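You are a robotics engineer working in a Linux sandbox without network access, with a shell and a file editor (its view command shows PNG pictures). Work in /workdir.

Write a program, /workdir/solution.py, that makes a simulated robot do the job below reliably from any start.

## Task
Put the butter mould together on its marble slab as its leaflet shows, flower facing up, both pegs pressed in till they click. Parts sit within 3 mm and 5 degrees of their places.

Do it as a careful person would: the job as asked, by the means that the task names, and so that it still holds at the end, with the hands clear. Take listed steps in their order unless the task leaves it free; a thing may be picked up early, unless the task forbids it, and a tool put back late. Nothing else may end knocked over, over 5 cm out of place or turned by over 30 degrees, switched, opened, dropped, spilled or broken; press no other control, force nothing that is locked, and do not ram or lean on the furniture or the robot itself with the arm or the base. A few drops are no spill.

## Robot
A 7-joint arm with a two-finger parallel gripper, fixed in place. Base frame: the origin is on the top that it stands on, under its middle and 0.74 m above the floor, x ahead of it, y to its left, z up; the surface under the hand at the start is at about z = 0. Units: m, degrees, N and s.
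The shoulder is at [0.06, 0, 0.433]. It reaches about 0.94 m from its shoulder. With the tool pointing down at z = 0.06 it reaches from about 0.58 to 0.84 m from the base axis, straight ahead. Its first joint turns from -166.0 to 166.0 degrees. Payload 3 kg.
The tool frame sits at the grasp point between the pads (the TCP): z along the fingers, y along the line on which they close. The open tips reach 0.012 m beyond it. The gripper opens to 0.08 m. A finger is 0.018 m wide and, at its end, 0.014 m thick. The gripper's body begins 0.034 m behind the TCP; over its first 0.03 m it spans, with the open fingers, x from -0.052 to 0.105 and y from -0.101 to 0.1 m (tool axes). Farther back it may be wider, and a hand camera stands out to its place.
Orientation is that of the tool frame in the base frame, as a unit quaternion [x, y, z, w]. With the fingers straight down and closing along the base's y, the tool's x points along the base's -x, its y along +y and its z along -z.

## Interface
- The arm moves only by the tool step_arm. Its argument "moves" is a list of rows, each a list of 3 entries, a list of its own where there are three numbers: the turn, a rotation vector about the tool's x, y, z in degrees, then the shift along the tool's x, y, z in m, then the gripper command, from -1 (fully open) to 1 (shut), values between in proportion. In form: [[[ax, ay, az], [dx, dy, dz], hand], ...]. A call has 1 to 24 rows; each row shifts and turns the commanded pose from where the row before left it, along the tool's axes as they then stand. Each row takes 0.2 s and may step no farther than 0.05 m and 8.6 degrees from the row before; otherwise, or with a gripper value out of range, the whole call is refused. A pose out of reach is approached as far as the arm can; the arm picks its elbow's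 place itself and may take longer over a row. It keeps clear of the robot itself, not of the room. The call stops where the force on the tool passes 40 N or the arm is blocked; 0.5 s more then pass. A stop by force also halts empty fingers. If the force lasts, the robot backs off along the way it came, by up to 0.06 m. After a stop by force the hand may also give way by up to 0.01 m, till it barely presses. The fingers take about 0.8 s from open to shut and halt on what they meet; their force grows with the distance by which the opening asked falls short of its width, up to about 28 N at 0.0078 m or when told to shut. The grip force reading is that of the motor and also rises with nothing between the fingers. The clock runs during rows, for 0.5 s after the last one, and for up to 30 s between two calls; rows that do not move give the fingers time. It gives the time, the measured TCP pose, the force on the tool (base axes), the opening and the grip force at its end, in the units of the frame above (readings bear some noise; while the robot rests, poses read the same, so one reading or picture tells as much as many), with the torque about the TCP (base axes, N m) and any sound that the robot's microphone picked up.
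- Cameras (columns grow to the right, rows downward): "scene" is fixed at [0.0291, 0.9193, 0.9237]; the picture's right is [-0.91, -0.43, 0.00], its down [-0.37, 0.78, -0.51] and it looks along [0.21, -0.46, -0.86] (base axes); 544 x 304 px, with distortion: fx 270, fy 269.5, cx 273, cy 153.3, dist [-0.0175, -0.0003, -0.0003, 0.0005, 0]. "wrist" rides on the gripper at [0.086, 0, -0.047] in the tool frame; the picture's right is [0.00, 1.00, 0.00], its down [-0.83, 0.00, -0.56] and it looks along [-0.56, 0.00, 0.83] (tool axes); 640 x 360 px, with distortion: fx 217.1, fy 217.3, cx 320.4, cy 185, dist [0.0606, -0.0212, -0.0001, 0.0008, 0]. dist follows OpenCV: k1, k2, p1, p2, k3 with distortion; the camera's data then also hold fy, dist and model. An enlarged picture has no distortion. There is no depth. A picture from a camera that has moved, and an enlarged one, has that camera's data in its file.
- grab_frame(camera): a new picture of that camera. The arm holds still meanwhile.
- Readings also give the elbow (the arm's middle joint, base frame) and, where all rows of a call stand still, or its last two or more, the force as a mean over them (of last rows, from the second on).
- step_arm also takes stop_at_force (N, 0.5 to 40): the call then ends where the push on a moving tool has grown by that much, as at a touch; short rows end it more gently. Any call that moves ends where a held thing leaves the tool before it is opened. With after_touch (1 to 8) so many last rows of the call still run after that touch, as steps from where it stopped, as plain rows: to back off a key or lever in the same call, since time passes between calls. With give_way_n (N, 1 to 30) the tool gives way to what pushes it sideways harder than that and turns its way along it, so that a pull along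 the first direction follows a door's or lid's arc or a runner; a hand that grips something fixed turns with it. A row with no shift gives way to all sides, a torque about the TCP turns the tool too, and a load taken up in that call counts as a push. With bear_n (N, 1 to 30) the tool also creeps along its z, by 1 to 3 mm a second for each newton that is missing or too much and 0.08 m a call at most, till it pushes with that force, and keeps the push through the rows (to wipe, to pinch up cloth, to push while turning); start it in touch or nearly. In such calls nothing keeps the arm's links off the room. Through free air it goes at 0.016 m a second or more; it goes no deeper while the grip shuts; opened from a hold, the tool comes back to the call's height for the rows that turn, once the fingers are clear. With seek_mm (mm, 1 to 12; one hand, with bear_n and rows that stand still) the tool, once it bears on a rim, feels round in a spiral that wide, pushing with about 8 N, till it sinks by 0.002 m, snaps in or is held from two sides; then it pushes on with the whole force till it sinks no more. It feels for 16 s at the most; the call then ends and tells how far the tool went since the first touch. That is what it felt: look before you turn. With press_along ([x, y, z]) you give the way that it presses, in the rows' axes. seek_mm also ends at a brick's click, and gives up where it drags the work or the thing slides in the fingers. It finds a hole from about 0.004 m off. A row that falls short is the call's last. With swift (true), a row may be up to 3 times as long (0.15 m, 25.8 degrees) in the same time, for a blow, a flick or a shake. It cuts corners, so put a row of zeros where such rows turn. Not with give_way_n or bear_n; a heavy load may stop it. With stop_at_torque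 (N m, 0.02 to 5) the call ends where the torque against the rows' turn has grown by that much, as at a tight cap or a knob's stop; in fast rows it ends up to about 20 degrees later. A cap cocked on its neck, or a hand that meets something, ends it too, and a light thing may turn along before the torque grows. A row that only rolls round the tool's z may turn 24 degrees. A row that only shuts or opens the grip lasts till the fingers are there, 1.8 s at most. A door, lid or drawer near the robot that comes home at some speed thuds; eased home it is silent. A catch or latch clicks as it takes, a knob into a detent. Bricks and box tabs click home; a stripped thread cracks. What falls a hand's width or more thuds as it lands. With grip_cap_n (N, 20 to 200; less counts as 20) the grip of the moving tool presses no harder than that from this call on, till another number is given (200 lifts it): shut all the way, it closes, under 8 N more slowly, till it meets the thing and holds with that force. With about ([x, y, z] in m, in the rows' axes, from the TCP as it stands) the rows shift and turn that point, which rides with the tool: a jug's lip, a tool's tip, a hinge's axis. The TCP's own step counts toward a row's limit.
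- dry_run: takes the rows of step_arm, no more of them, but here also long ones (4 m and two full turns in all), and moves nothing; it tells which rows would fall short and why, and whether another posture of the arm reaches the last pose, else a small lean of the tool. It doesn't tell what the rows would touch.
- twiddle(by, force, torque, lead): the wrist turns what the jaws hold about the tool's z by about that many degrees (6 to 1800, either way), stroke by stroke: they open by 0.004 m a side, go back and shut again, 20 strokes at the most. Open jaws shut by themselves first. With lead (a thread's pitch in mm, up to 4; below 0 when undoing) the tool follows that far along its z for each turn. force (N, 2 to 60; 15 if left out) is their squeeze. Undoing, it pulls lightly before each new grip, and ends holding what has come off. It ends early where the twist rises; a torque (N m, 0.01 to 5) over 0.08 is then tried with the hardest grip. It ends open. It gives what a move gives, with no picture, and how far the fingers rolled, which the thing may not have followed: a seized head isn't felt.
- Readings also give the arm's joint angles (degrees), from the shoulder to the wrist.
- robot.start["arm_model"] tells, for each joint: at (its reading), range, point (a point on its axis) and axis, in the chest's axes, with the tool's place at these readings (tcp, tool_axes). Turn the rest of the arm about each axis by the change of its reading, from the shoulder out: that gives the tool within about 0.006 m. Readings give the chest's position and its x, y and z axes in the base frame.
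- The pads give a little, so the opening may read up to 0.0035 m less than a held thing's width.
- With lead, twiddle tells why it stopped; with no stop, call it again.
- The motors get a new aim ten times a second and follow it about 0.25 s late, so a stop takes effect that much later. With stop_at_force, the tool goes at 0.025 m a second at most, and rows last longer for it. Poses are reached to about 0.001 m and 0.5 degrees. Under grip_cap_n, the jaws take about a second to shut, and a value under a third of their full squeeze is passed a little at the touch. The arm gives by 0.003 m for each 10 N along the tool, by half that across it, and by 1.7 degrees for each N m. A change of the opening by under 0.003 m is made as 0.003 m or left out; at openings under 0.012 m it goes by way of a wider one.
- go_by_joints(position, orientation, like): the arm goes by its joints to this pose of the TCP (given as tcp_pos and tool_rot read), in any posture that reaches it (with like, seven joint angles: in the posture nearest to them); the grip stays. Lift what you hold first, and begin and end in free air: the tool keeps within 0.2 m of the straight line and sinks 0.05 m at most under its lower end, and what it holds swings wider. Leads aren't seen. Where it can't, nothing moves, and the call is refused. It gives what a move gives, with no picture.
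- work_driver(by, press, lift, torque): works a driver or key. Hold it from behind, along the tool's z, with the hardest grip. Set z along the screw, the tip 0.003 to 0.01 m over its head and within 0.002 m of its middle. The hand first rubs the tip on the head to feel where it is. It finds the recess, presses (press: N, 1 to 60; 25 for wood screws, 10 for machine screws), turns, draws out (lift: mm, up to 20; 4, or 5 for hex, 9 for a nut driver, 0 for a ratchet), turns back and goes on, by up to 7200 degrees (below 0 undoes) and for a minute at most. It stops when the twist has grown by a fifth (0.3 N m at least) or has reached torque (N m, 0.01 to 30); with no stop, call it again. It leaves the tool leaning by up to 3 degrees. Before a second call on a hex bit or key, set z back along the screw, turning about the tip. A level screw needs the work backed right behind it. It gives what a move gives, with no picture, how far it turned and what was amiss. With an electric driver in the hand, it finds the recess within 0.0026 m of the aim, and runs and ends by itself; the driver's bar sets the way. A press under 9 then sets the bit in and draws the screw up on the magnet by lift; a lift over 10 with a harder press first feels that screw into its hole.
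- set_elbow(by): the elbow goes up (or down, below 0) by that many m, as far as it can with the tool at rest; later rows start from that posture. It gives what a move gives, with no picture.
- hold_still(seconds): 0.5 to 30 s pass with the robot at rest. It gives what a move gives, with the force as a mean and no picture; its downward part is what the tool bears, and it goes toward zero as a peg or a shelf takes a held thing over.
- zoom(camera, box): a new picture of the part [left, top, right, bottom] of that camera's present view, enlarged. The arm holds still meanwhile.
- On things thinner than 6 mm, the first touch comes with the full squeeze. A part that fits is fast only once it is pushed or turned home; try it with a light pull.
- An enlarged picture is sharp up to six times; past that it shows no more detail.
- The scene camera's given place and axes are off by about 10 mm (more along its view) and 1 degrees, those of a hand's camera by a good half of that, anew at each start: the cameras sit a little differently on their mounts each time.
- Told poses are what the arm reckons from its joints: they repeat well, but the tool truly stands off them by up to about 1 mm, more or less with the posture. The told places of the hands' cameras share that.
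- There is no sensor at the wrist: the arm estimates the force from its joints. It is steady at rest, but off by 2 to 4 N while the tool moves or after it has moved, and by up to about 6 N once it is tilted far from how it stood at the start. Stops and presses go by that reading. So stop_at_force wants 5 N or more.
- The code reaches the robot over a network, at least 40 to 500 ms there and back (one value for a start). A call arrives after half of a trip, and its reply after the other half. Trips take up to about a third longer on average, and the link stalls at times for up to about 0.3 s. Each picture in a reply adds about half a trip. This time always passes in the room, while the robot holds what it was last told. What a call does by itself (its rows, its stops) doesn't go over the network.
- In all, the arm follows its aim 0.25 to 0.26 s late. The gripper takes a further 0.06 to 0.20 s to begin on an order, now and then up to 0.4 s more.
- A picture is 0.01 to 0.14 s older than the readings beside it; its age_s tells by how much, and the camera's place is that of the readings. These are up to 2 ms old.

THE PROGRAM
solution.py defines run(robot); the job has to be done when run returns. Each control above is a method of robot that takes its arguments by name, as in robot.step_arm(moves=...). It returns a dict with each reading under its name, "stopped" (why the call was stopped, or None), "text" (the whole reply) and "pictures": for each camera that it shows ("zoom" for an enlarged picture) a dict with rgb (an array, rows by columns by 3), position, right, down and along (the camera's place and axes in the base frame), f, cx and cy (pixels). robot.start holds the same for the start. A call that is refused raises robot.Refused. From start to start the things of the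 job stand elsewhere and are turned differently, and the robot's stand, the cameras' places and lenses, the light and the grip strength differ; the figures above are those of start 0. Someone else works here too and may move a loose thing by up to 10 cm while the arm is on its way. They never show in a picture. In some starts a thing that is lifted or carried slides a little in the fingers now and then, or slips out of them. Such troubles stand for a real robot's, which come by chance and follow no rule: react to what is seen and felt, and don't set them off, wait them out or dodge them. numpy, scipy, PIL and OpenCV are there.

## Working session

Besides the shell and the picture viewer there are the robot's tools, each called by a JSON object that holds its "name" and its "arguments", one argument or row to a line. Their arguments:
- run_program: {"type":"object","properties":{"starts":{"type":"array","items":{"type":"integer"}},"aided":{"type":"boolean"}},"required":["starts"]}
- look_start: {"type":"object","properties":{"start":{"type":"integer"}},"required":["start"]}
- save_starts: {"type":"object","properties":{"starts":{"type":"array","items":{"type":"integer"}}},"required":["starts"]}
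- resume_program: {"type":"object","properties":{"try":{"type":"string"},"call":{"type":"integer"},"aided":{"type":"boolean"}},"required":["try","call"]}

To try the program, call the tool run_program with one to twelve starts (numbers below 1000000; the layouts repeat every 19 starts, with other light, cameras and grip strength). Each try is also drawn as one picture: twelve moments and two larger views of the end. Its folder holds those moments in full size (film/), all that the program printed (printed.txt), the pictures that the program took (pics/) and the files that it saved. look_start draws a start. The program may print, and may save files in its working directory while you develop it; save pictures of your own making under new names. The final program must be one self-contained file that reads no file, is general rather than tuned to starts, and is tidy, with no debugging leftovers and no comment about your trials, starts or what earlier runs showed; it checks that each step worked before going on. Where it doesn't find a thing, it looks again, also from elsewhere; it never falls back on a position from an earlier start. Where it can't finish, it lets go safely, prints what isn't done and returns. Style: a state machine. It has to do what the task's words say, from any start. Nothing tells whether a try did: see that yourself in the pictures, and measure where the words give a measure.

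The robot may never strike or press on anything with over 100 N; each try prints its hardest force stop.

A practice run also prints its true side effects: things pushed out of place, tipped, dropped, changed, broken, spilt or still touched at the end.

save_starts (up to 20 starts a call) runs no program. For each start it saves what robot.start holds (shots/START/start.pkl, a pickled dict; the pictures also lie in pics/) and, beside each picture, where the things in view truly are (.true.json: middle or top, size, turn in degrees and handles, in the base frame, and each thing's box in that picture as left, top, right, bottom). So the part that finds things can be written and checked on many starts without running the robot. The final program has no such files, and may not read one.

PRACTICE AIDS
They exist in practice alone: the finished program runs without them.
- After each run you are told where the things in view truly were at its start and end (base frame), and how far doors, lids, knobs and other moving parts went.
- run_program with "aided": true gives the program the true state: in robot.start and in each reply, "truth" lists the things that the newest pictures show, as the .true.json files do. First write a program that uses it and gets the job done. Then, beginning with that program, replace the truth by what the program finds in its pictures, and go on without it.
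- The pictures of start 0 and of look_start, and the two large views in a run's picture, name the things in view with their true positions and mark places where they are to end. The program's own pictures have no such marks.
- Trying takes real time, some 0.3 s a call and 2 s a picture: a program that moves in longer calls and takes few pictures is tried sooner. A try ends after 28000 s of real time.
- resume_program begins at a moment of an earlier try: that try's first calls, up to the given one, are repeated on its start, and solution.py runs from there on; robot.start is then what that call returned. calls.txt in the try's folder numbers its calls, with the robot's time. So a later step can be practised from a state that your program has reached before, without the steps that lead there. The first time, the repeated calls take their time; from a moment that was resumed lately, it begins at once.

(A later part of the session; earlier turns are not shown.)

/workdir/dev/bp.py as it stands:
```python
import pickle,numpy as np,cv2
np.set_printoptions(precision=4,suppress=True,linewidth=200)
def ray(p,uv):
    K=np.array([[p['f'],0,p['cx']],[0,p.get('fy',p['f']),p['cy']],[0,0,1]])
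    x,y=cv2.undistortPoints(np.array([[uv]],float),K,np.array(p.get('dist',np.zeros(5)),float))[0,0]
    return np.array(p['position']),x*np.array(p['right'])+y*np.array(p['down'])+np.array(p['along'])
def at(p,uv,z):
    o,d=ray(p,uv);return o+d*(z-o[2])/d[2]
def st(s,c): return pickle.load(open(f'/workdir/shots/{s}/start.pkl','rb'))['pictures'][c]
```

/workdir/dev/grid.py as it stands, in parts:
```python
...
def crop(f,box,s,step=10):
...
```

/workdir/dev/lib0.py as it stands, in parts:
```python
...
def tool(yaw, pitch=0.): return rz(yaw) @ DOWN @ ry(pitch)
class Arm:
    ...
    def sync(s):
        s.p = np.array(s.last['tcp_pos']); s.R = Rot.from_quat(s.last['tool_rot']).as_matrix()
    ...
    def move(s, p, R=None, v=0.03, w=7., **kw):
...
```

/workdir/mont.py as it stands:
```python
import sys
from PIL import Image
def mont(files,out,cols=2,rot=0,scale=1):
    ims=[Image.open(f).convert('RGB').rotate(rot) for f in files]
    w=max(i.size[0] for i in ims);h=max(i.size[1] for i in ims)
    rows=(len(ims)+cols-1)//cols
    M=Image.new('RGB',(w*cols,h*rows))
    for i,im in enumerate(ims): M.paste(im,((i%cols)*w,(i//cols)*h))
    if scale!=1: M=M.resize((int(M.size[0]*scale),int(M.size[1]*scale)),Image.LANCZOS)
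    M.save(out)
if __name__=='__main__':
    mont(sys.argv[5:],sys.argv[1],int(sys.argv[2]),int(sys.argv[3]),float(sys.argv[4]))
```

{"name": "run_program", "arguments": {
  "starts": [1]
}}

```text
start 1: the program ran to its end; ended at 18 s after 24 calls; force stops 0; side effects: none; picture: runs/005_start1/film.png
truly, at the start (base frame, m): grooved marble slab middle [0.253, 0.133, 0.012], turned -87.0 degrees; long mould board middle [0.242, 0.396, 0.047], turned -92.0 degrees; short mould board middle [0.184, 0.453, 0.043], turned -92.0 degrees; walnut yoke middle [0.219, -0.163, 0.022], turned -90.0 degrees; long mould board middle [0.302, 0.395, 0.047], turned 88.0 degrees; short mould board middle [0.181, 0.343, 0.043], turned -92.0 degrees; walnut yoke middle [0.219, -0.213, 0.022], turned -90.0 degrees; carved flower print middle [0.199, -0.066, 0.015], turned -90.0 degrees; butter plunger middle [0.294, -0.066, 0.054], turned -90.0 degrees; boxwood peg middle [0.309, -0.163, 0.06], turned -180.0 degrees; boxwood peg middle [0.309, -0.213, 0.06], turned -180.0 degrees; mould board rack middle [0.242, 0.396, 0.009], turned -92.0 degrees; butter mould leaflet middle [0.486, 0.121, 0.133], turned -89.0 degrees
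truly, at the end (base frame, m): grooved marble slab middle [0.253, 0.133, 0.012], turned -87.0 degrees; long mould board middle [0.242, 0.396, 0.047], turned -92.0 degrees; short mould board middle [0.184, 0.453, 0.043], turned -92.0 degrees; walnut yoke middle [0.219, -0.163, 0.022], turned -90.0 degrees; long mould board middle [0.302, 0.395, 0.047], turned 88.0 degrees; short mould board middle [0.181, 0.343, 0.043], turned -92.0 degrees; walnut yoke middle [0.219, -0.213, 0.022], turned -90.0 degrees; carved flower print middle [0.199, -0.066, 0.015], turned -90.0 degrees; butter plunger middle [0.294, -0.066, 0.054], turned -90.0 degrees; boxwood peg middle [0.309, -0.163, 0.06], turned -180.0 degrees; boxwood peg middle [0.309, -0.213, 0.06], turned -180.0 degrees; mould board rack middle [0.242, 0.396, 0.009], turned -92.0 degrees; yellow t-shirt middle [0.498, 0.589, 0.032], its own corners (two of the hem, then the upper outer ends) [[0.419, 0.584, 0.001], [0.491, 0.593, 0.001], [0.548, 0.491, 0.001], [0.444, 0.666, 0.001]], the middle of its top edge [0.582, 0.567, 0.005], 20% lying open; butter mould leaflet middle [0.486, 0.121, 0.133], turned -89.0 degrees
ach']
[0.25, 0, 0.03] would fall short: row 1 (row 1: the arm would meet the robot's body; short by 0.294 m and 0.0 degrees; no clear posture reaches the last pose from here; it does with the tool turned by [-11.0, 11.0, 0.0] degrees about the base axes) ['would fall short']
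[0.2, 0, 0.03] would fall short: row 1 (row 1: the arm would meet the robot's body; short by 0.308 m and 0.0 degrees; no clear posture reaches the last pose from here) ['would fall short']
[0.4, 0, 0.03] every row is in reach ['every row is in reach']
[0.35, 0, 0.03] every row is in reach ['every row is in reach']
[0.3, 0, 0.03] every row is in reach ['every row is in reach']
[0.25, 0, 0.03] would fall short: row 1 (row 1: the arm would meet the robot's body; short by 0.294 m and 57.0 degrees; no clear posture reaches the last pose from here; it does with the tool turned by [-11.0, 11.0, 0.0] degrees about the base axes) ['would fall short']
[0.2, 0, 0.03] would fall short: row 1 (row 1: the arm would meet the robot's body; short by 0.308 m and 60.0 degrees; no clear posture reaches the last pose from here) ['would fall short']
[0.26, -0.023, 0.025] would fall short: row 1 (row 1: the arm would meet the robot's body; short by 0.349 m and 66.0 degrees; another posture of the arm reaches the last pose) ['would fall short']
[0.26, -0.023, 0.025] every row is in reach ['every row is in reach']
[0.132, -0.235, 0.025] would fall short: row 1 (row 1: the arm would meet the robot's body; short by 0.531 m and 36.0 degrees; another posture of the arm reaches the last pose) ['would fall short']
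[0.132, -0.235, 0.025] would fall short: row 1 (row 1: the arm would meet the robot's body; short by 0.535 m and 108.0 degrees; another posture of the arm reaches the last pose) ['would fall short']
[0.078, -0.318, 0.035] would fall short: row 1 (row 1: the arm would meet the robot's body; short by 0.617 m and 37.0 degrees; another posture of the arm reaches the last pose) ['would fall short']
move [0.3  0.35 0.2 ] err mm [0.1 0.  0.1] [0.   0.11 0.  ] F [-0.2, 0.4, 0.1] q [57.5, 7.3, -1.8, 151.7, 0.8, 21.1, 55.0] 
move [0.25 0.42 0.2 ] err mm [-0.9  0.5 -0.7] [0.23 0.   0.  ] F [0.6, -0.7, -0.4] q [63.9, 11.7, 1.8, 144.8, -1.1, 23.6, 66.7] 
move [0.25 0.42 0.2 ] err mm [ 1.  -0.4  0.8] [ 0.    0.16 -0.08] F [0.2, -0.5, -1.1] q [48.5, 11.9, 15.8, 144.8, -8.2, 24.1, -18.7] 
move [0.25 0.42 0.2 ] err mm [ 0.  -0.4  0.1] [ 0.12  0.1  -0.13] F [-0.9, -0.4, 0.7] q [37.6, 12.9, 25.9, 144.8, -13.9, 24.0, -94.4]
```

```bash
cd /workdir/runs/005_start1; head -8 printed.txt; python3 ../../mont.py /tmp/a.png 3 0 1 h0.png h1.png h2.png
```

```text
[0.6, 0, 0.03] every row is in reach ['every row is in reach']
[0.5, 0, 0.03] every row is in reach ['every row is in reach']
[0.4, 0, 0.03] every row is in reach ['every row is in reach']
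[0.35, 0, 0.03] every row is in reach ['every row is in reach']
[0.3, 0, 0.03] every row is in reach ['every row is in reach']
[0.25, 0, 0.03] would fall short: row 1 (row 1: the arm would meet the robot's body; short by 0.294 m and 0.0 degrees; no clear posture reaches the last pose from here; it does with the tool turned by [-11.0, 11.0, 0.0] degrees about the base axes) ['would fall short']
[0.2, 0, 0.03] would fall short: row 1 (row 1: the arm would meet the robot's body; short by 0.308 m and 0.0 degrees; no clear posture reaches the last pose from here) ['would fall short']
[0.4, 0, 0.03] every row is in reach ['every row is in reach']
```

View /tmp/a.png

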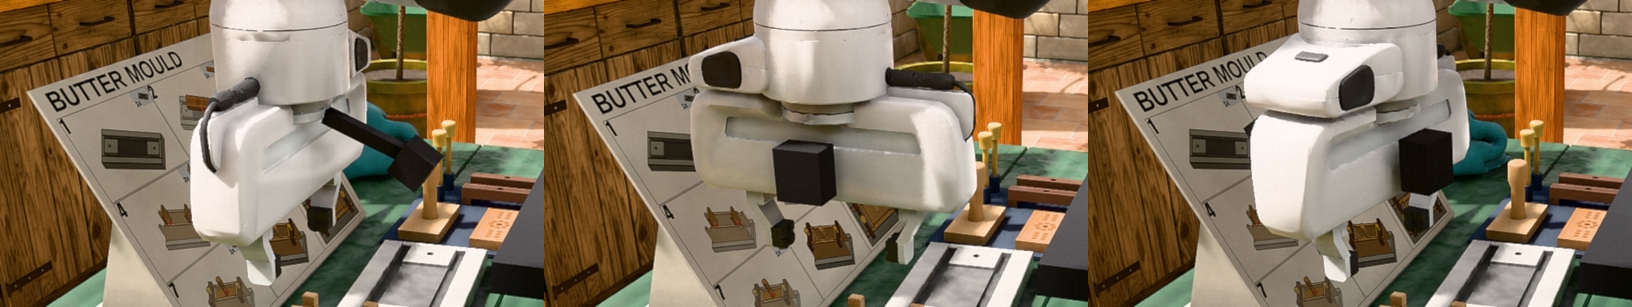

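```bash
cd /workdir; cat > dev/kin0.py <<'E'
import pickle,numpy as np
from scipy.spatial.transform import Rotation as Rot
def fk(m,q):
    R=np.eye(3);t=np.zeros(3)
    for i in range(7):
        a=np.array(m['axis'][i]);a/=np.linalg.norm(a);p=np.array(m['point'][i])
        Ri=Rot.from_rotvec(a*np.radians(q[i]-m['at'][i])).as_matrix()
        t=t+R@(p-Ri@p);R=R@Ri
    return R@np.array(m['tcp'])+t+[0,0,.433],R@np.array(m['tool_axes']).T
E
python3 -c "
import sys;sys.path.insert(0,'dev')
from bp import *
from kin0 import *
import glob
m=pickle.load(open('shots/6/start.pkl','rb'))['arm_model']
for f in sorted(glob.glob('runs/004_start6/*_?.pkl')):
    d=pickle.load(open(f,'rb'))
    p,R=fk(m,d['q'])
    print(f[-14:],d['R'].T@(d['position']-d['tcp']),d['R'].T@d['right'],d['R'].T@d['along'],d['f'],(p-d['tcp'])*1e3)
"
```

```text
t6/parts_a.pkl [ 0.0862  0.0007 -0.0476] [-0.0004  1.     -0.0007] [-0.5632  0.0003  0.8263] 461.8 [0.5888 0.0821 0.359 ]
/parts_a_0.pkl [ 0.0862  0.0007 -0.0476] [-0.0006  1.     -0.0008] [-0.5634  0.0004  0.8262] 1152.2 [0.5888 0.0821 0.359 ]
/parts_a_1.pkl [ 0.0862  0.0007 -0.0476] [-0.0006  1.     -0.001 ] [-0.5635  0.0005  0.8261] 1243.6 [0.5888 0.0821 0.359 ]
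/parts_a_2.pkl [ 0.0862  0.0008 -0.0476] [-0.0006  1.     -0.0011] [-0.5636  0.0005  0.8261] 867.6 [0.5888 0.0821 0.359 ]
/parts_a_3.pkl [ 0.0862  0.0008 -0.0477] [-0.0006  1.     -0.0011] [-0.5636  0.0006  0.8261] 1220.6 [0.5888 0.0821 0.359 ]
t6/parts_b.pkl [ 0.0852  0.0009 -0.0476] [-0.0005  1.     -0.0013] [-0.5628  0.0009  0.8266] 512.7 [-0.4215  0.2248  0.1356]
/parts_b_0.pkl [ 0.0852  0.0009 -0.0475] [-0.0005  1.     -0.0013] [-0.5628  0.0009  0.8266] 1325.7 [-0.4215  0.2248  0.1356]
/parts_b_1.pkl [ 0.0852  0.0009 -0.0475] [-0.0005  1.     -0.0013] [-0.5628  0.0009  0.8266] 1114.6 [-0.4215  0.2248  0.1356]
/parts_b_2.pkl [ 0.0852  0.0009 -0.0476] [-0.0005  1.     -0.0013] [-0.5628  0.0009  0.8266] 1152.2 [-0.4215  0.2248  0.1356]
/parts_b_3.pkl [ 0.0852  0.0009 -0.0476] [-0.0005  1.     -0.0013] [-0.5628  0.0009  0.8266] 873.9 [-0.4215  0.2248  0.1356]
rt6/rack_a.pkl [ 0.0847  0.0006 -0.0481] [-0.0006  1.      0.0004] [-0.5613 -0.0007  0.8277] 536.9 [-0.7084  0.0554  0.506 ]
6/rack_a_0.pkl [ 0.0847  0.0006 -0.048 ] [-0.0006  1.      0.0004] [-0.5613 -0.0007  0.8277] 1308.7 [-0.7084  0.0554  0.506 ]
6/rack_a_1.pkl [ 0.0847  0.0006 -0.048 ] [-0.0007  1.      0.0003] [-0.5613 -0.0007  0.8277] 1034.7 [-0.7084  0.0554  0.506 ]
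6/rack_a_2.pkl [ 0.0847  0.0006 -0.048 ] [-0.0006  1.      0.0003] [-0.5613 -0.0007  0.8277] 1152.1 [-0.7084  0.0554  0.506 ]
rt6/rack_b.pkl [ 0.0864  0.0006 -0.0471] [-0.0006  1.      0.0005] [-0.5622 -0.0007  0.827 ] 536.9 [1.0678 0.1566 0.4032]
6/rack_b_0.pkl [ 0.0862  0.0006 -0.0472] [-0.0008  1.     -0.    ] [-0.5624 -0.0004  0.8268] 1303.2 [1.0678 0.1566 0.4032]
6/rack_b_1.pkl [ 0.0861  0.0006 -0.0473] [-0.0009  1.      0.0001] [-0.5624 -0.0005  0.8268] 1325.7 [1.0678 0.1566 0.4032]
6/rack_b_2.pkl [ 0.0861  0.0006 -0.0473] [-0.0008  1.      0.0001] [-0.5623 -0.0005  0.8269] 1103.9 [1.0678 0.1566 0.4032]
rt6/rack_c.pkl [ 0.086   0.001  -0.0482] [-0.0002  1.     -0.0001] [-0.5614 -0.      0.8275] 501.4 [-0.4683  0.2802  0.1796]
6/rack_c_0.pkl [ 0.0858  0.0009 -0.0483] [-0.0005  1.     -0.    ] [-0.561  -0.0003  0.8277] 1325.7 [-0.4683  0.2802  0.1796]
6/rack_c_1.pkl [ 0.0858  0.0009 -0.0482] [-0.0006  1.     -0.    ] [-0.5609 -0.0003  0.8278] 1303.2 [-0.4683  0.2802  0.1796]
rt6/slab_a.pkl [ 0.0862  0.0007 -0.0478] [-0.0006  1.     -0.0015] [-0.562   0.001   0.8271] 484.2 [-0.4739  0.0851  0.0231]
6/slab_a_0.pkl [ 0.0858  0.0005 -0.0478] [-0.001   1.     -0.0018] [-0.5621  0.001   0.827 ] 1331.4 [-0.4739  0.0851  0.0231]
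6/slab_a_1.pkl [ 0.0858  0.0005 -0.0479] [-0.0012  1.     -0.0019] [-0.5621  0.001   0.827 ] 1333.3 [-0.4739  0.0851  0.0231]
rt6/slab_b.pkl [ 0.0863  0.001  -0.048 ] [-0.0005  1.     -0.0006] [-0.562   0.0002  0.8272] 571.8 [-0.6367 -0.0489 -0.493 ]
6/slab_b_0.pkl [ 0.0862  0.001  -0.0481] [-0.0008  1.     -0.0009] [-0.562   0.0003  0.8272] 1301.4 [-0.6367 -0.0489 -0.493 ]
6/slab_b_1.pkl [ 0.0862  0.001  -0.0482] [-0.0008  1.     -0.001 ] [-0.562   0.0004  0.8271] 1299.5 [-0.6367 -0.0489 -0.493 ]
rt6/slab_c.pkl [ 0.0849  0.0004 -0.0479] [0.002  1.     0.0001] [-0.5631  0.0011  0.8263] 475.8 [0.2641 0.4596 0.4656]
6/slab_c_0.pkl [ 0.0859  0.0004 -0.0476] [0.0011 1.     0.0002] [-0.5632  0.0006  0.8262] 1306.9 [0.2641 0.4596 0.4656]
6/slab_c_1.pkl [ 0.0857  0.0004 -0.0476] [0.0012 1.     0.0002] [-0.5632  0.0006  0.8263] 971.7 [0.2641 0.4596 0.4656]
```

```bash
cd /workdir/dev; cat > e3.py <<'E'
def run(robot):
    A = Arm(robot)
    def rd(tag, r):
        A.last = r; A.sync()
        print(tag, r['t'], r['tcp_pos'], r['tool_rot'], r['force'], r['joint angles'], r['stopped'])
    def cam(tag):
        p = robot.grab_frame(camera='wrist')['pictures']['wrist']
        print(tag, 'cam', p['position'], 'in tool', A.R.T @ (p['position'] - A.p), A.R.T @ p['right'], A.R.T @ p['along'])
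    cam('start')
    for p, R in (([0.35,0.35,0.33], tool(0)), ([0.35,0.35,0.33], tool(90)), ([0.35,0.35,0.33], tool(180)), ([0.3,0.65,0.25], tool(90)), ([0.3,0.45,0.15], tool(90))):
        A.move(p, R)
        for i in range(3): rd(' hold', robot.hold_still(seconds=0.5))
        cam(' ')
    for d in ([.0003,0,0],[.0003,0,0],[.0003,0,0],[-.0005,0,0],[0,.0005,0],[0,-.001,0],[0,0,.001]):
        rd('small %s' % d, robot.step_arm(moves=[[[0,0,0],d,-1]]))
        rd('   hold', robot.hold_still(seconds=0.5))
    for a in ([0,0,.3],[0,0,.3],[0,0,-.6],[.3,0,0]):
        rd('small %s' % a, robot.step_arm(moves=[[a,[0,0,0],-1]]))
        rd('   hold', robot.hold_still(seconds=0.5))
    A.move([0.3,0.45,0.4], tool(90))
    q = Rot.from_matrix(tool(0)).as_quat().tolist()
    rd('gbj', robot.go_by_joints(position=[0.3,-0.3,0.42], orientation=q))
    print(A.last['text'])
    rd('   hold', robot.hold_still(seconds=0.5))
    rd('gbj', robot.go_by_joints(position=[0.3,-0.3,0.42], orientation=q, like=[-51,-20,0,140,0,60,-51]))
    rd('   hold', robot.hold_still(seconds=0.5))
    rd('gbj', robot.go_by_joints(position=[0.3,-0.3,0.42], orientation=q, like=[-90,-20,40,140,10,60,-51]))
    rd('   hold', robot.hold_still(seconds=0.5))
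    try:
        rd('gbj', robot.go_by_joints(position=[0.0,0.4,0.42], orientation=q, like=[90,-20,0,140,10,60,90]))
    except robot.Refused as e: print('refused', e)
E
cat lib0.py e3.py > ../solution.py
```

```text
(no output)
```

{"name": "run_program", "arguments": {
  "starts": [6],
  "aided": true
}}

```text
start 6: the program ran to its end; ended at 71 s after 56 calls; force stops 0; side effects: none; picture: runs/006_start6/film.png
truly, at the start (base frame, m): grooved marble slab middle [0.31, 0.48, 0.012], turned -90.0 degrees; long mould board middle [0.31, 0.738, 0.047], turned -90.0 degrees; short mould board middle [0.25, 0.793, 0.043], turned -90.0 degrees; walnut yoke middle [0.28, 0.18, 0.022], turned -90.0 degrees; long mould board middle [0.37, 0.737, 0.047], turned 90.0 degrees; short mould board middle [0.249, 0.683, 0.043], turned -90.0 degrees; walnut yoke middle [0.28, 0.13, 0.022], turned -90.0 degrees; carved flower print middle [0.26, 0.277, 0.015], turned -90.0 degrees; butter plunger middle [0.355, 0.277, 0.054], turned -90.0 degrees; boxwood peg middle [0.37, 0.18, 0.06], turned 180.0 degrees; boxwood peg middle [0.37, 0.13, 0.06], turned 180.0 degrees; teal swim shorts middle [0.545, 0.029, 0.031], its own corners (two of the hem, then the upper outer ends) [[0.502, 0.061, 0.001], [0.532, -0.051, 0.001], [0.578, -0.013, 0.004], [0.599, 0.022, 0.001]], the middle of its top edge [0.655, 0.006, 0.02], 24% lying open; mould parts board middle [0.31, 0.225, 0.017], turned -90.0 degrees; butter mould leaflet middle [0.538, 0.496, 0.133], turned -85.0 degrees
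truly, at the end (base frame, m): grooved marble slab middle [0.31, 0.48, 0.012], turned -90.0 degrees; long mould board middle [0.31, 0.738, 0.047], turned -90.0 degrees; short mould board middle [0.25, 0.793, 0.043], turned -90.0 degrees; walnut yoke middle [0.28, 0.18, 0.022], turned -90.0 degrees; long mould board middle [0.37, 0.737, 0.047], turned 90.0 degrees; short mould board middle [0.249, 0.683, 0.043], turned -90.0 degrees; walnut yoke middle [0.28, 0.13, 0.022], turned -90.0 degrees; carved flower print middle [0.26, 0.277, 0.015], turned -90.0 degrees; butter plunger middle [0.355, 0.277, 0.054], turned -90.0 degrees; boxwood peg middle [0.37, 0.18, 0.06], turned 180.0 degrees; boxwood peg middle [0.37, 0.13, 0.06], turned 180.0 degrees
0, 0, 0.3] 44.8 [0.3013, 0.4494, 0.1487] [-0.704, 0.71, 0.001, 0.004] [0.0, 0.5, -0.5] [58.1, 24.9, 3.1, 134.5, -4.0, 20.3, -24.8] None
   hold 45.9 [0.3012, 0.4494, 0.1487] [-0.705, 0.71, 0.0, 0.004] [0.1, 0.6, -0.5] [58.1, 24.9, 3.1, 134.5, -4.0, 20.3, -24.8] None
small [0, 0, 0.3] 46.6 [0.3012, 0.4494, 0.1487] [-0.705, 0.71, 0.0, 0.004] [0.0, 0.6, -0.6] [58.1, 24.9, 3.1, 134.5, -4.0, 20.3, -24.8] None
   hold 47.7 [0.3012, 0.4494, 0.1487] [-0.705, 0.71, 0.0, 0.004] [0.1, 0.5, -0.5] [58.1, 24.9, 3.1, 134.5, -4.0, 20.3, -24.8] None
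small [0, 0, -0.6] 48.5 [0.3012, 0.4494, 0.1487] [0.708, -0.707, 0.0, -0.004] [-1.2, 0.4, -0.7] [58.0, 24.9, 3.2, 134.5, -4.1, 20.3, -25.3] None
   hold 49.6 [0.3012, 0.4494, 0.1486] [0.708, -0.707, 0.0, -0.004] [-1.1, 0.3, -0.8] [58.0, 24.9, 3.2, 134.5, -4.1, 20.3, -25.3] None
small [0.3, 0, 0] 50.4 [0.3014, 0.4492, 0.1486] [-0.707, 0.707, -0.004, 0.005] [-1.0, 0.7, -0.5] [58.7, 24.9, 2.6, 134.5, -4.8, 20.3, -24.5] None
   hold 51.5 [0.3012, 0.4494, 0.1486] [0.708, -0.707, 0.004, -0.005] [-0.9, 0.6, -0.5] [58.7, 24.9, 2.6, 134.5, -4.8, 20.3, -24.5] None
move [0.3  0.45 0.4 ] err mm [-0.2 -0.3 -0.3] [ 0.24 -0.08 -0.16] F [0.8, 0.5, -1.7] q [55.1, -4.5, 6.8, 128.8, 0.5, 55.6, -28.5] 
gbj 56.2 [0.2993, -0.2999, 0.42] [0.0, 1.0, 0.002, 0.001] [-0.7, -0.2, -0.1] [2.9, -43.5, -48.9, 146.6, -33.4, 69.2, -23.6] None
t: 56.2
tcp_pos: [0.2993, -0.2999, 0.42]
tool_rot: [0.0, 1.0, 0.002, 0.001]
force: [-0.7, -0.2, -0.1]
torque: [-0.02, -0.04, 0.05]
gripper_width: 0.0799
grip_force: 0.0
joint angles: [2.9, -43.5, -48.9, 146.6, -33.4, 69.2, -23.6]
elbow: [-0.1148, -0.0708, 0.7]
chest position: [-0.0002, 0.0001, 0.4329]
chest axes: [[1.0, -0.0002, 0.0], [0.0002, 1.0, 0.0], [0.0, 0.0, 1.0]]
   hold 57.3 [0.3002, -0.3, 0.4196] [0.0, 1.0, 0.0, -0.001] [-1.4, 0.2, -0.3] [2.9, -43.3, -48.8, 146.6, -33.6, 69.0, -23.4] None
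gbj 59.3 [0.3001, -0.3001, 0.4197] [0.002, 1.0, 0.0, 0.0] [0.4, 1.0, -1.9] [-42.9, -28.4, -8.0, 148.6, -4.5, 59.7, -47.5] None
   hold 60.4 [0.3, -0.3001, 0.4198] [0.002, 1.0, -0.001, 0.0] [0.4, 1.0, -1.8] [-42.8, -28.5, -8.1, 148.7, -4.5, 59.6, -47.4] None
gbj 62.3 [0.3005, -0.2998, 0.42] [0.001, 1.0, 0.0, 0.0] [0.1, 1.1, -0.2] [-80.7, -31.7, 27.6, 148.1, 16.1, 61.6, -64.5] None
   hold 63.4 [0.3005, -0.2998, 0.42] [0.001, 1.0, 0.0, 0.0] [0.2, 1.0, -0.1] [-80.7, -31.7, 27.5, 148.2, 16.0, 61.5, -64.5] None
gbj 70.9 [-0.0005, 0.3998, 0.4199] [0.002, 1.0, 0.0, 0.0] [0.4, -0.2, -0.3] [90.1, -24.6, 8.0, 145.5, 3.8, 59.0, 95.6] None
```

```bash
cd /workdir; head -c 7500 runs/006_start6/printed.txt
```

```text
start cam [0.3734 0.1404 0.3564] in tool [ 0.0864  0.0009 -0.0481] [0.0006 1.     0.    ] [-0.5623  0.0003  0.8269]
move [0.35 0.35 0.33] err mm [-0.9  0.3 -0.7] [0.23 0.   0.  ] F [1.5, -0.1, -1.2] q [30.3, -7.8, 20.3, 143.5, 3.7, 44.0, 47.8] 
 hold 3.4 [0.3495, 0.35, 0.3295] [0.0, 1.0, 0.0, 0.0] [1.5, -0.1, -1.2] [30.3, -7.9, 20.2, 143.6, 3.9, 43.9, 47.5] None
 hold 4.5 [0.3494, 0.35, 0.3294] [0.0, 1.0, 0.0, 0.0] [1.5, -0.1, -1.2] [30.3, -7.9, 20.2, 143.6, 3.9, 43.9, 47.5] None
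 hold 5.6 [0.3494, 0.35, 0.3294] [0.0, 1.0, 0.0, 0.0] [1.6, -0.1, -1.1] [30.3, -7.9, 20.2, 143.6, 3.9, 43.9, 47.5] None
  cam [0.2635 0.3511 0.3775] in tool [ 0.0859  0.0011 -0.0481] [-0.0002  1.      0.0003] [-0.5621 -0.0003  0.827 ]
move [0.35 0.35 0.33] err mm [-0.3  0.2  0. ] [-0.24  0.08 -0.16] F [0.6, 0.4, -0.4] q [36.3, -7.6, 14.1, 143.4, 2.8, 44.2, -41.9] 
 hold 10.0 [0.3498, 0.3501, 0.33] [0.707, -0.707, -0.001, 0.002] [0.7, 0.4, -0.3] [36.3, -7.6, 14.1, 143.4, 2.8, 44.2, -41.7] None
 hold 11.0 [0.3498, 0.3501, 0.33] [0.707, -0.707, -0.001, 0.002] [0.6, 0.4, -0.5] [36.3, -7.6, 14.1, 143.4, 2.8, 44.2, -41.7] None
 hold 12.1 [0.3498, 0.3501, 0.33] [0.707, -0.707, -0.001, 0.002] [0.5, 0.4, -0.3] [36.3, -7.6, 14.1, 143.4, 2.8, 44.2, -41.7] None
  cam [0.3495 0.2652 0.3782] in tool [ 0.085   0.0005 -0.0481] [-0.0002  1.      0.0006] [-0.562  -0.0006  0.8271]
move [0.35 0.35 0.33] err mm [ 0.1  0.1 -0.2] [ 0.23  0.34 -0.  ] F [-0.1, 0.9, -0.6] q [42.1, -7.6, 8.3, 143.9, 1.4, 43.3, -130.7] 
 hold 16.5 [0.3501, 0.3502, 0.3298] [1.0, -0.002, 0.002, -0.002] [-0.1, 0.8, -0.7] [42.1, -7.6, 8.3, 143.9, 1.4, 43.3, -130.5] None
 hold 17.6 [0.3501, 0.3502, 0.3298] [1.0, -0.002, 0.002, -0.002] [-0.1, 0.8, -0.7] [42.1, -7.6, 8.3, 143.9, 1.4, 43.3, -130.5] None
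 hold 18.7 [0.3501, 0.3502, 0.3298] [1.0, -0.002, 0.002, -0.002] [-0.1, 0.9, -0.8] [42.1, -7.6, 8.3, 143.9, 1.4, 43.3, -130.5] None
  cam [0.4351 0.3503 0.3782] in tool [ 0.0852 -0.0006 -0.0481] [ 0.0014  1.     -0.0001] [-0.5607  0.0009  0.8281]
move [0.3  0.65 0.25] err mm [-0.5 -0.2 -0.3] [-0.24  0.4   0.08] F [0.5, 0.1, -1.3] q [65.2, 37.1, 5.4, 92.1, -4.0, 51.4, -17.8] 
 hold 23.1 [0.2993, 0.6496, 0.2494] [0.708, -0.707, 0.0, 0.004] [0.3, 0.7, -1.7] [65.2, 37.0, 5.5, 92.3, -4.0, 51.2, -18.1] None
 hold 24.2 [0.2993, 0.6496, 0.2494] [0.708, -0.707, 0.0, 0.004] [0.2, 0.8, -1.6] [65.2, 37.0, 5.5, 92.3, -4.0, 51.2, -18.1] None
 hold 25.3 [0.2993, 0.6496, 0.2494] [0.708, -0.707, 0.0, 0.004] [0.3, 0.6, -1.7] [65.2, 37.0, 5.5, 92.3, -4.0, 51.2, -18.1] None
  cam [0.2991 0.565  0.2978] in tool [ 0.0849  0.0006 -0.0479] [0.0008 1.     0.001 ] [-0.5635 -0.0004  0.8261]
move [0.3  0.45 0.15] err mm [0.3 0.2 0.1] [ 0.16 -0.   -0.16] F [0.3, 1.1, -1.3] q [56.5, 24.8, 4.7, 134.2, -5.8, 21.1, -24.1] 
 hold 28.7 [0.3003, 0.4498, 0.1499] [0.708, -0.707, -0.001, -0.004] [-0.3, 0.3, -0.9] [58.1, 24.7, 3.2, 134.5, -4.1, 20.4, -25.2] None
 hold 29.8 [0.3003, 0.4498, 0.1499] [0.708, -0.707, -0.001, -0.004] [-0.5, 0.4, -1.0] [58.1, 24.7, 3.2, 134.5, -4.1, 20.4, -25.2] None
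 hold 30.8 [0.3003, 0.4498, 0.1499] [0.708, -0.707, -0.001, -0.004] [-0.3, 0.4, -0.9] [58.1, 24.7, 3.2, 134.5, -4.1, 20.4, -25.2] None
  cam [0.2998 0.3648 0.197 ] in tool [ 0.0847  0.0004 -0.0477] [-0.0004  1.      0.0011] [-0.5618 -0.0011  0.8273]
small [0.0003, 0, 0] 31.7 [0.3003, 0.4498, 0.1499] [0.708, -0.707, -0.001, -0.004] [-0.1, 0.3, -1.1] [58.1, 24.7, 3.2, 134.5, -4.1, 20.4, -25.2] None
   hold 32.8 [0.3003, 0.4498, 0.1499] [0.708, -0.707, -0.001, -0.004] [-0.3, 0.4, -1.0] [58.1, 24.7, 3.2, 134.5, -4.1, 20.4, -25.2] None
small [0.0003, 0, 0] 33.6 [0.3003, 0.4498, 0.1499] [0.708, -0.707, -0.001, -0.004] [-0.3, 0.3, -0.9] [58.1, 24.7, 3.2, 134.5, -4.1, 20.4, -25.2] None
   hold 34.7 [0.3003, 0.4498, 0.1499] [0.708, -0.707, -0.001, -0.004] [-0.2, 0.4, -1.1] [58.1, 24.7, 3.2, 134.5, -4.1, 20.4, -25.2] None
small [0.0003, 0, 0] 35.5 [0.3003, 0.4498, 0.1499] [0.708, -0.707, -0.001, -0.004] [-0.3, 0.3, -1.1] [58.1, 24.7, 3.2, 134.5, -4.1, 20.4, -25.2] None
   hold 36.5 [0.3003, 0.4498, 0.1499] [0.708, -0.707, -0.001, -0.004] [-0.3, 0.4, -1.0] [58.1, 24.7, 3.2, 134.5, -4.1, 20.4, -25.2] None
small [-0.0005, 0, 0] 37.3 [0.3003, 0.4498, 0.1499] [0.708, -0.707, -0.001, -0.004] [-0.3, 0.4, -1.1] [58.1, 24.7, 3.2, 134.5, -4.1, 20.4, -25.2] None
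   hold 38.4 [0.3003, 0.4498, 0.1499] [0.708, -0.707, -0.001, -0.004] [-0.3, 0.5, -1.1] [58.1, 24.7, 3.2, 134.5, -4.1, 20.4, -25.2] None
small [0, 0.0005, 0] 39.2 [0.3003, 0.4498, 0.1499] [0.708, -0.707, -0.001, -0.004] [-0.3, 0.4, -1.0] [58.1, 24.7, 3.2, 134.5, -4.1, 20.4, -25.2] None
   hold 40.3 [0.3003, 0.4498, 0.1499] [0.708, -0.707, -0.001, -0.004] [-0.3, 0.3, -1.0] [58.1, 24.7, 3.2, 134.5, -4.1, 20.4, -25.2] None
small [0, -0.001, 0] 41.1 [0.3003, 0.4498, 0.1499] [0.708, -0.707, -0.001, -0.004] [-0.4, 0.3, -1.1] [58.1, 24.7, 3.2, 134.5, -4.1, 20.4, -25.2] None
   hold 42.1 [0.3003, 0.4498, 0.1499] [0.708, -0.707, -0.001, -0.004] [-0.4, 0.3, -0.9] [58.1, 24.7, 3.2, 134.5, -4.1, 20.4, -25.2] None
small [0, 0, 0.001] 42.9 [0.3013, 0.4493, 0.1486] [0.708, -0.706, 0.0, -0.004] [0.1, 0.1, -1.2] [58.0, 24.9, 3.2, 134.4, -4.1, 20.3, -25.3] None
   hold 44.0 [0.3012, 0.4494, 0.1488] [0.708, -0.706, -0.001, -0.004] [0.2, 0.0, -1.2] [58.0, 24.9, 3.2, 134.5, -4.1, 20.3, -25.3] None
small [0, 0, 0.3] 44.8 [0.3013, 0.4494, 0.1487] [-0.704, 0.71, 0.001, 0.004] [0.0, 0.5, -0.5] [58.1, 24.9, 3.1, 134.5, -4.0, 20.3, -24.8] None
   hold 45.9 [0.3012, 0.4494, 0.1487] [-0.705, 0.71, 0.0, 0.004] [0.1, 0.6, -0.5] [58.1, 24.9, 3.1, 134.5, -4.0, 20.3, -24.8] None
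small [0, 0, 0.3] 46.6 [0.3012, 0.4494, 0.1487] [-0.705, 0.71, 0.0, 0.004] [0.0, 0.6, -0.6] [58.1, 24.9, 3.1, 134.5, -4.0, 20.3, -24.8] None
   hold 47.7 [0.3012, 0.4494, 0.1487] [-0.705, 0.71, 0.0, 0.004] [0.1, 0.5, -0.5] [58.1, 24.9, 3.1, 134.5, -4.0, 20.3, -24.8] None
small [0, 0, -0.6] 48.5 [0.3012, 0.4494, 0.1487] [0.708, -0.707, 0.0, -0.004] [-1.2, 0.4, -0.7] [58.0, 24.9, 3.2, 134.5, -4.1, 20.3, -25.3] None
   hold 49.6 [0.3012, 0.4494, 0.1486] [0.708, -0.707, 0.0, -0.004] [-1.1, 0.3, -0.8] [58.0, 24.9, 3.2, 134.5, -4.1, 20.3, -25.3] None
small [0.3, 0, 0] 50.4 [0.3014, 0.4492, 0.1486] [-0.707, 0.707, -0.004, 0.005] [-1.0, 0.7, -0.5] [58.7, 24.9, 2.6, 134.5, -4.8, 20.3, -24.5] None
   hold 51.5 [0.3012, 0.4494, 0.1486] [0.708, -0.707, 0.004, -0.005] [-0.9, 0.6, -0.5] [58.7, 24.9, 2.6, 134.5, -4.8, 20.3, -24.5] None
move [0.3  0.45 0.4 ] err mm [-0.2 -0.3 -0.3] [ 0.24 -0.08 -0.16] F [0.8, 0.5, -1.7] q [55.1, -4.5, 6.8, 128.8, 0.5, 55.6, -28.5] 
gbj 56.2 [0.2993, -0.2999, 0.42] [0.0, 1.0, 0.002, 0.001] [-0.7, -0.2, -0.1] [2.9, -43.5, -48.9, 146.6, -33.4, 69.2, -23.6] None
t: 56.2
tcp_pos: [0.2993, -0.2999, 0.42]
tool_rot: [0.0, 1.0, 0.002, 0.001]
force: [-0.7, -0.2, -0.1]
torque: [-0.02, -0.04, 0.05]
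gripper_width: 0.0799
grip_force: 0.0
joint angles: [2.9, -43.5, -48.9, 146.6, -33.4, 69.2, -23.6]
elbow: [-0.1148, -0.0708, 0.7]
chest position: [-0.0002, 0.0001, 0.4329]
chest axes: [[1.0, -0.0002, 0.0], [0.0002, 1.0, 0.0], [0.0, 0.0, 1.0]]
   hold 57.3 [0.3002, -0.3, 0.4196] [0.0, 1.0, 0.0, -0.001] [-1.4, 0.2, -0.3] [2.9, -43.3, -48.8, 146.6, -33.6, 69.0, -23.4] None
gbj 59.3 [0.3001, -0.3001, 0.4197] [0.002, 1.0, 0.0, 0.0] [0.4, 1.0, -1.9] [-42.9, -28.4, -8.0, 148.6, -4.5, 59.7, -47.5] None
   hold 60.4 [0.3, -0.3001, 0.4198] [0.002, 1.0, -0.001, 0.0] [0.4, 1.0, -1.8] [-42.8, -28.5, -8.1, 148.7, -4.5, 59.6, -47.4] None
gbj 62.3 [0.3005, -0.2998, 0.42] [0.001, 1.0, 0.0, 0.0] [0.1, 1.1, -0.2] [-80.7, -31
```

```bash
cd /workdir; cat > dev/rect.py <<'E'
import pickle,numpy as np,cv2
from PIL import Image, ImageDraw
from scipy.spatial.transform import Rotation as Rot
def load(f):
    d=pickle.load(open(f+'.pkl','rb')); d['rgb']=np.array(Image.open(f+'.png')); 
    d['Rc']=np.stack([d['right'],d['down'],d['along']],1); return d
def rect(d,o,u,v,ur,vr,ppm=8,delta=None,gam=0.6):
    "plane o + a*u + b*v, a in ur, b in vr (mm)"
    a=np.arange(ur[0],ur[1],1/ppm); b=np.arange(vr[0],vr[1],1/ppm)
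    A,B=np.meshgrid(a,b); P=np.array(o)+(A[...,None]*np.array(u)+B[...,None]*np.array(v))/1e3
    R=d['Rc'];p=d['position']
    if delta is not None: p=p+R@delta[:3]; R=R@Rot.from_rotvec(delta[3:]).as_matrix()
    q=(P-p)@R
    im=cv2.remap(d['rgb'],(d['cx']+d['f']*q[...,0]/q[...,2]).astype('f4'),(d['cy']+d['f']*q[...,1]/q[...,2]).astype('f4'),cv2.INTER_CUBIC)
    im=Image.fromarray((255*(im/255.)**gam).astype('u1')); D=ImageDraw.Draw(im)
    for x in range(int(np.ceil(ur[0])),int(ur[1])):
        X=(x-ur[0])*ppm; D.line([(X,0),(X,10 if x%5==0 else 4)],fill='red')
        if x%10==0: D.text((X-6,11),str(x),fill='red')
    for y in range(int(np.ceil(vr[0])),int(vr[1])):
        Y=(y-vr[0])*ppm; D.line([(0,Y),(10 if y%5==0 else 4,Y)],fill='red')
        if y%10==0: D.text((12,Y-5),str(y),fill='red')
    return im
def stack(ims,out,cols=1):
    w=max(i.size[0] for i in ims);h=max(i.size[1] for i in ims)
    M=Image.new('RGB',(w*cols,h*((len(ims)+cols-1)//cols)))
    for i,im in enumerate(ims): M.paste(im,((i%cols)*w,(i//cols)*h))
    M.save(out)
E
python3 -c "
import sys;sys.path.insert(0,'dev')
from rect import *
ims=[rect(load('runs/004_start6/'+n),[.31,.48,.024],[0,1,0],[1,0,0],(-120,120),(-75,75),4) for n in ['slab_a','slab_b','slab_c','slab_c_0']]
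stack(ims,'/tmp/a.png',2)"
```

```text
(no output)
```

View /tmp/a.png

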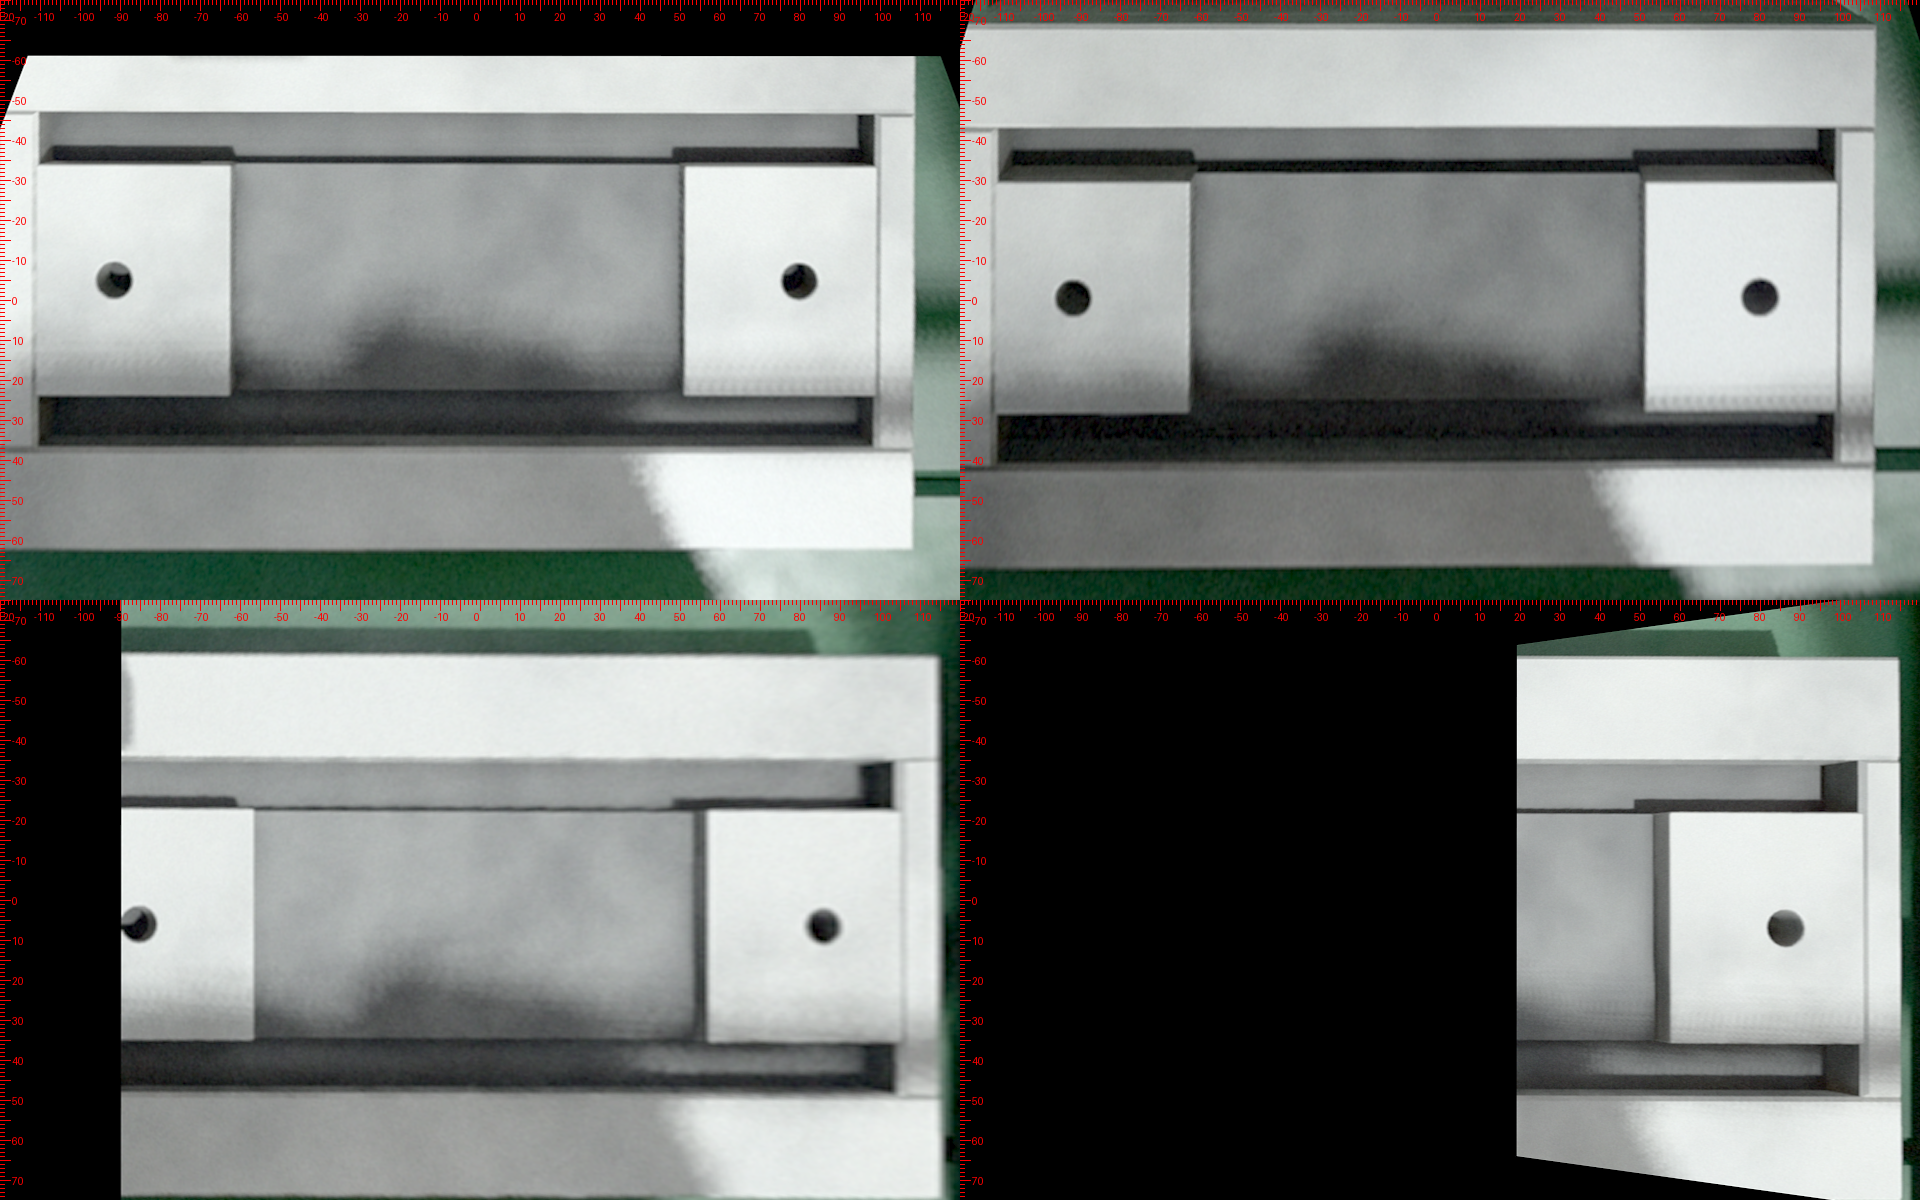

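```bash
cd /workdir; python3 -c "
import sys;sys.path.insert(0,'dev')
from rect import *
def c(n,box,s=3,g=.55):
    im=Image.open('runs/004_start6/'+n+'.png').rotate(180).crop(box); im=im.resize((im.size[0]*s,im.size[1]*s),Image.BICUBIC)
    return Image.fromarray((255*(np.array(im)/255.)**g).astype('u1'))
stack([c('rack_b_0',(140,180,440,358)),c('rack_a_1',(160,40,460,218)),c('rack_a_2',(200,180,500,358)),c('slab_b_0',(80,180,380,358))],'/tmp/a.png',2)"
```

```text
(no output)
```

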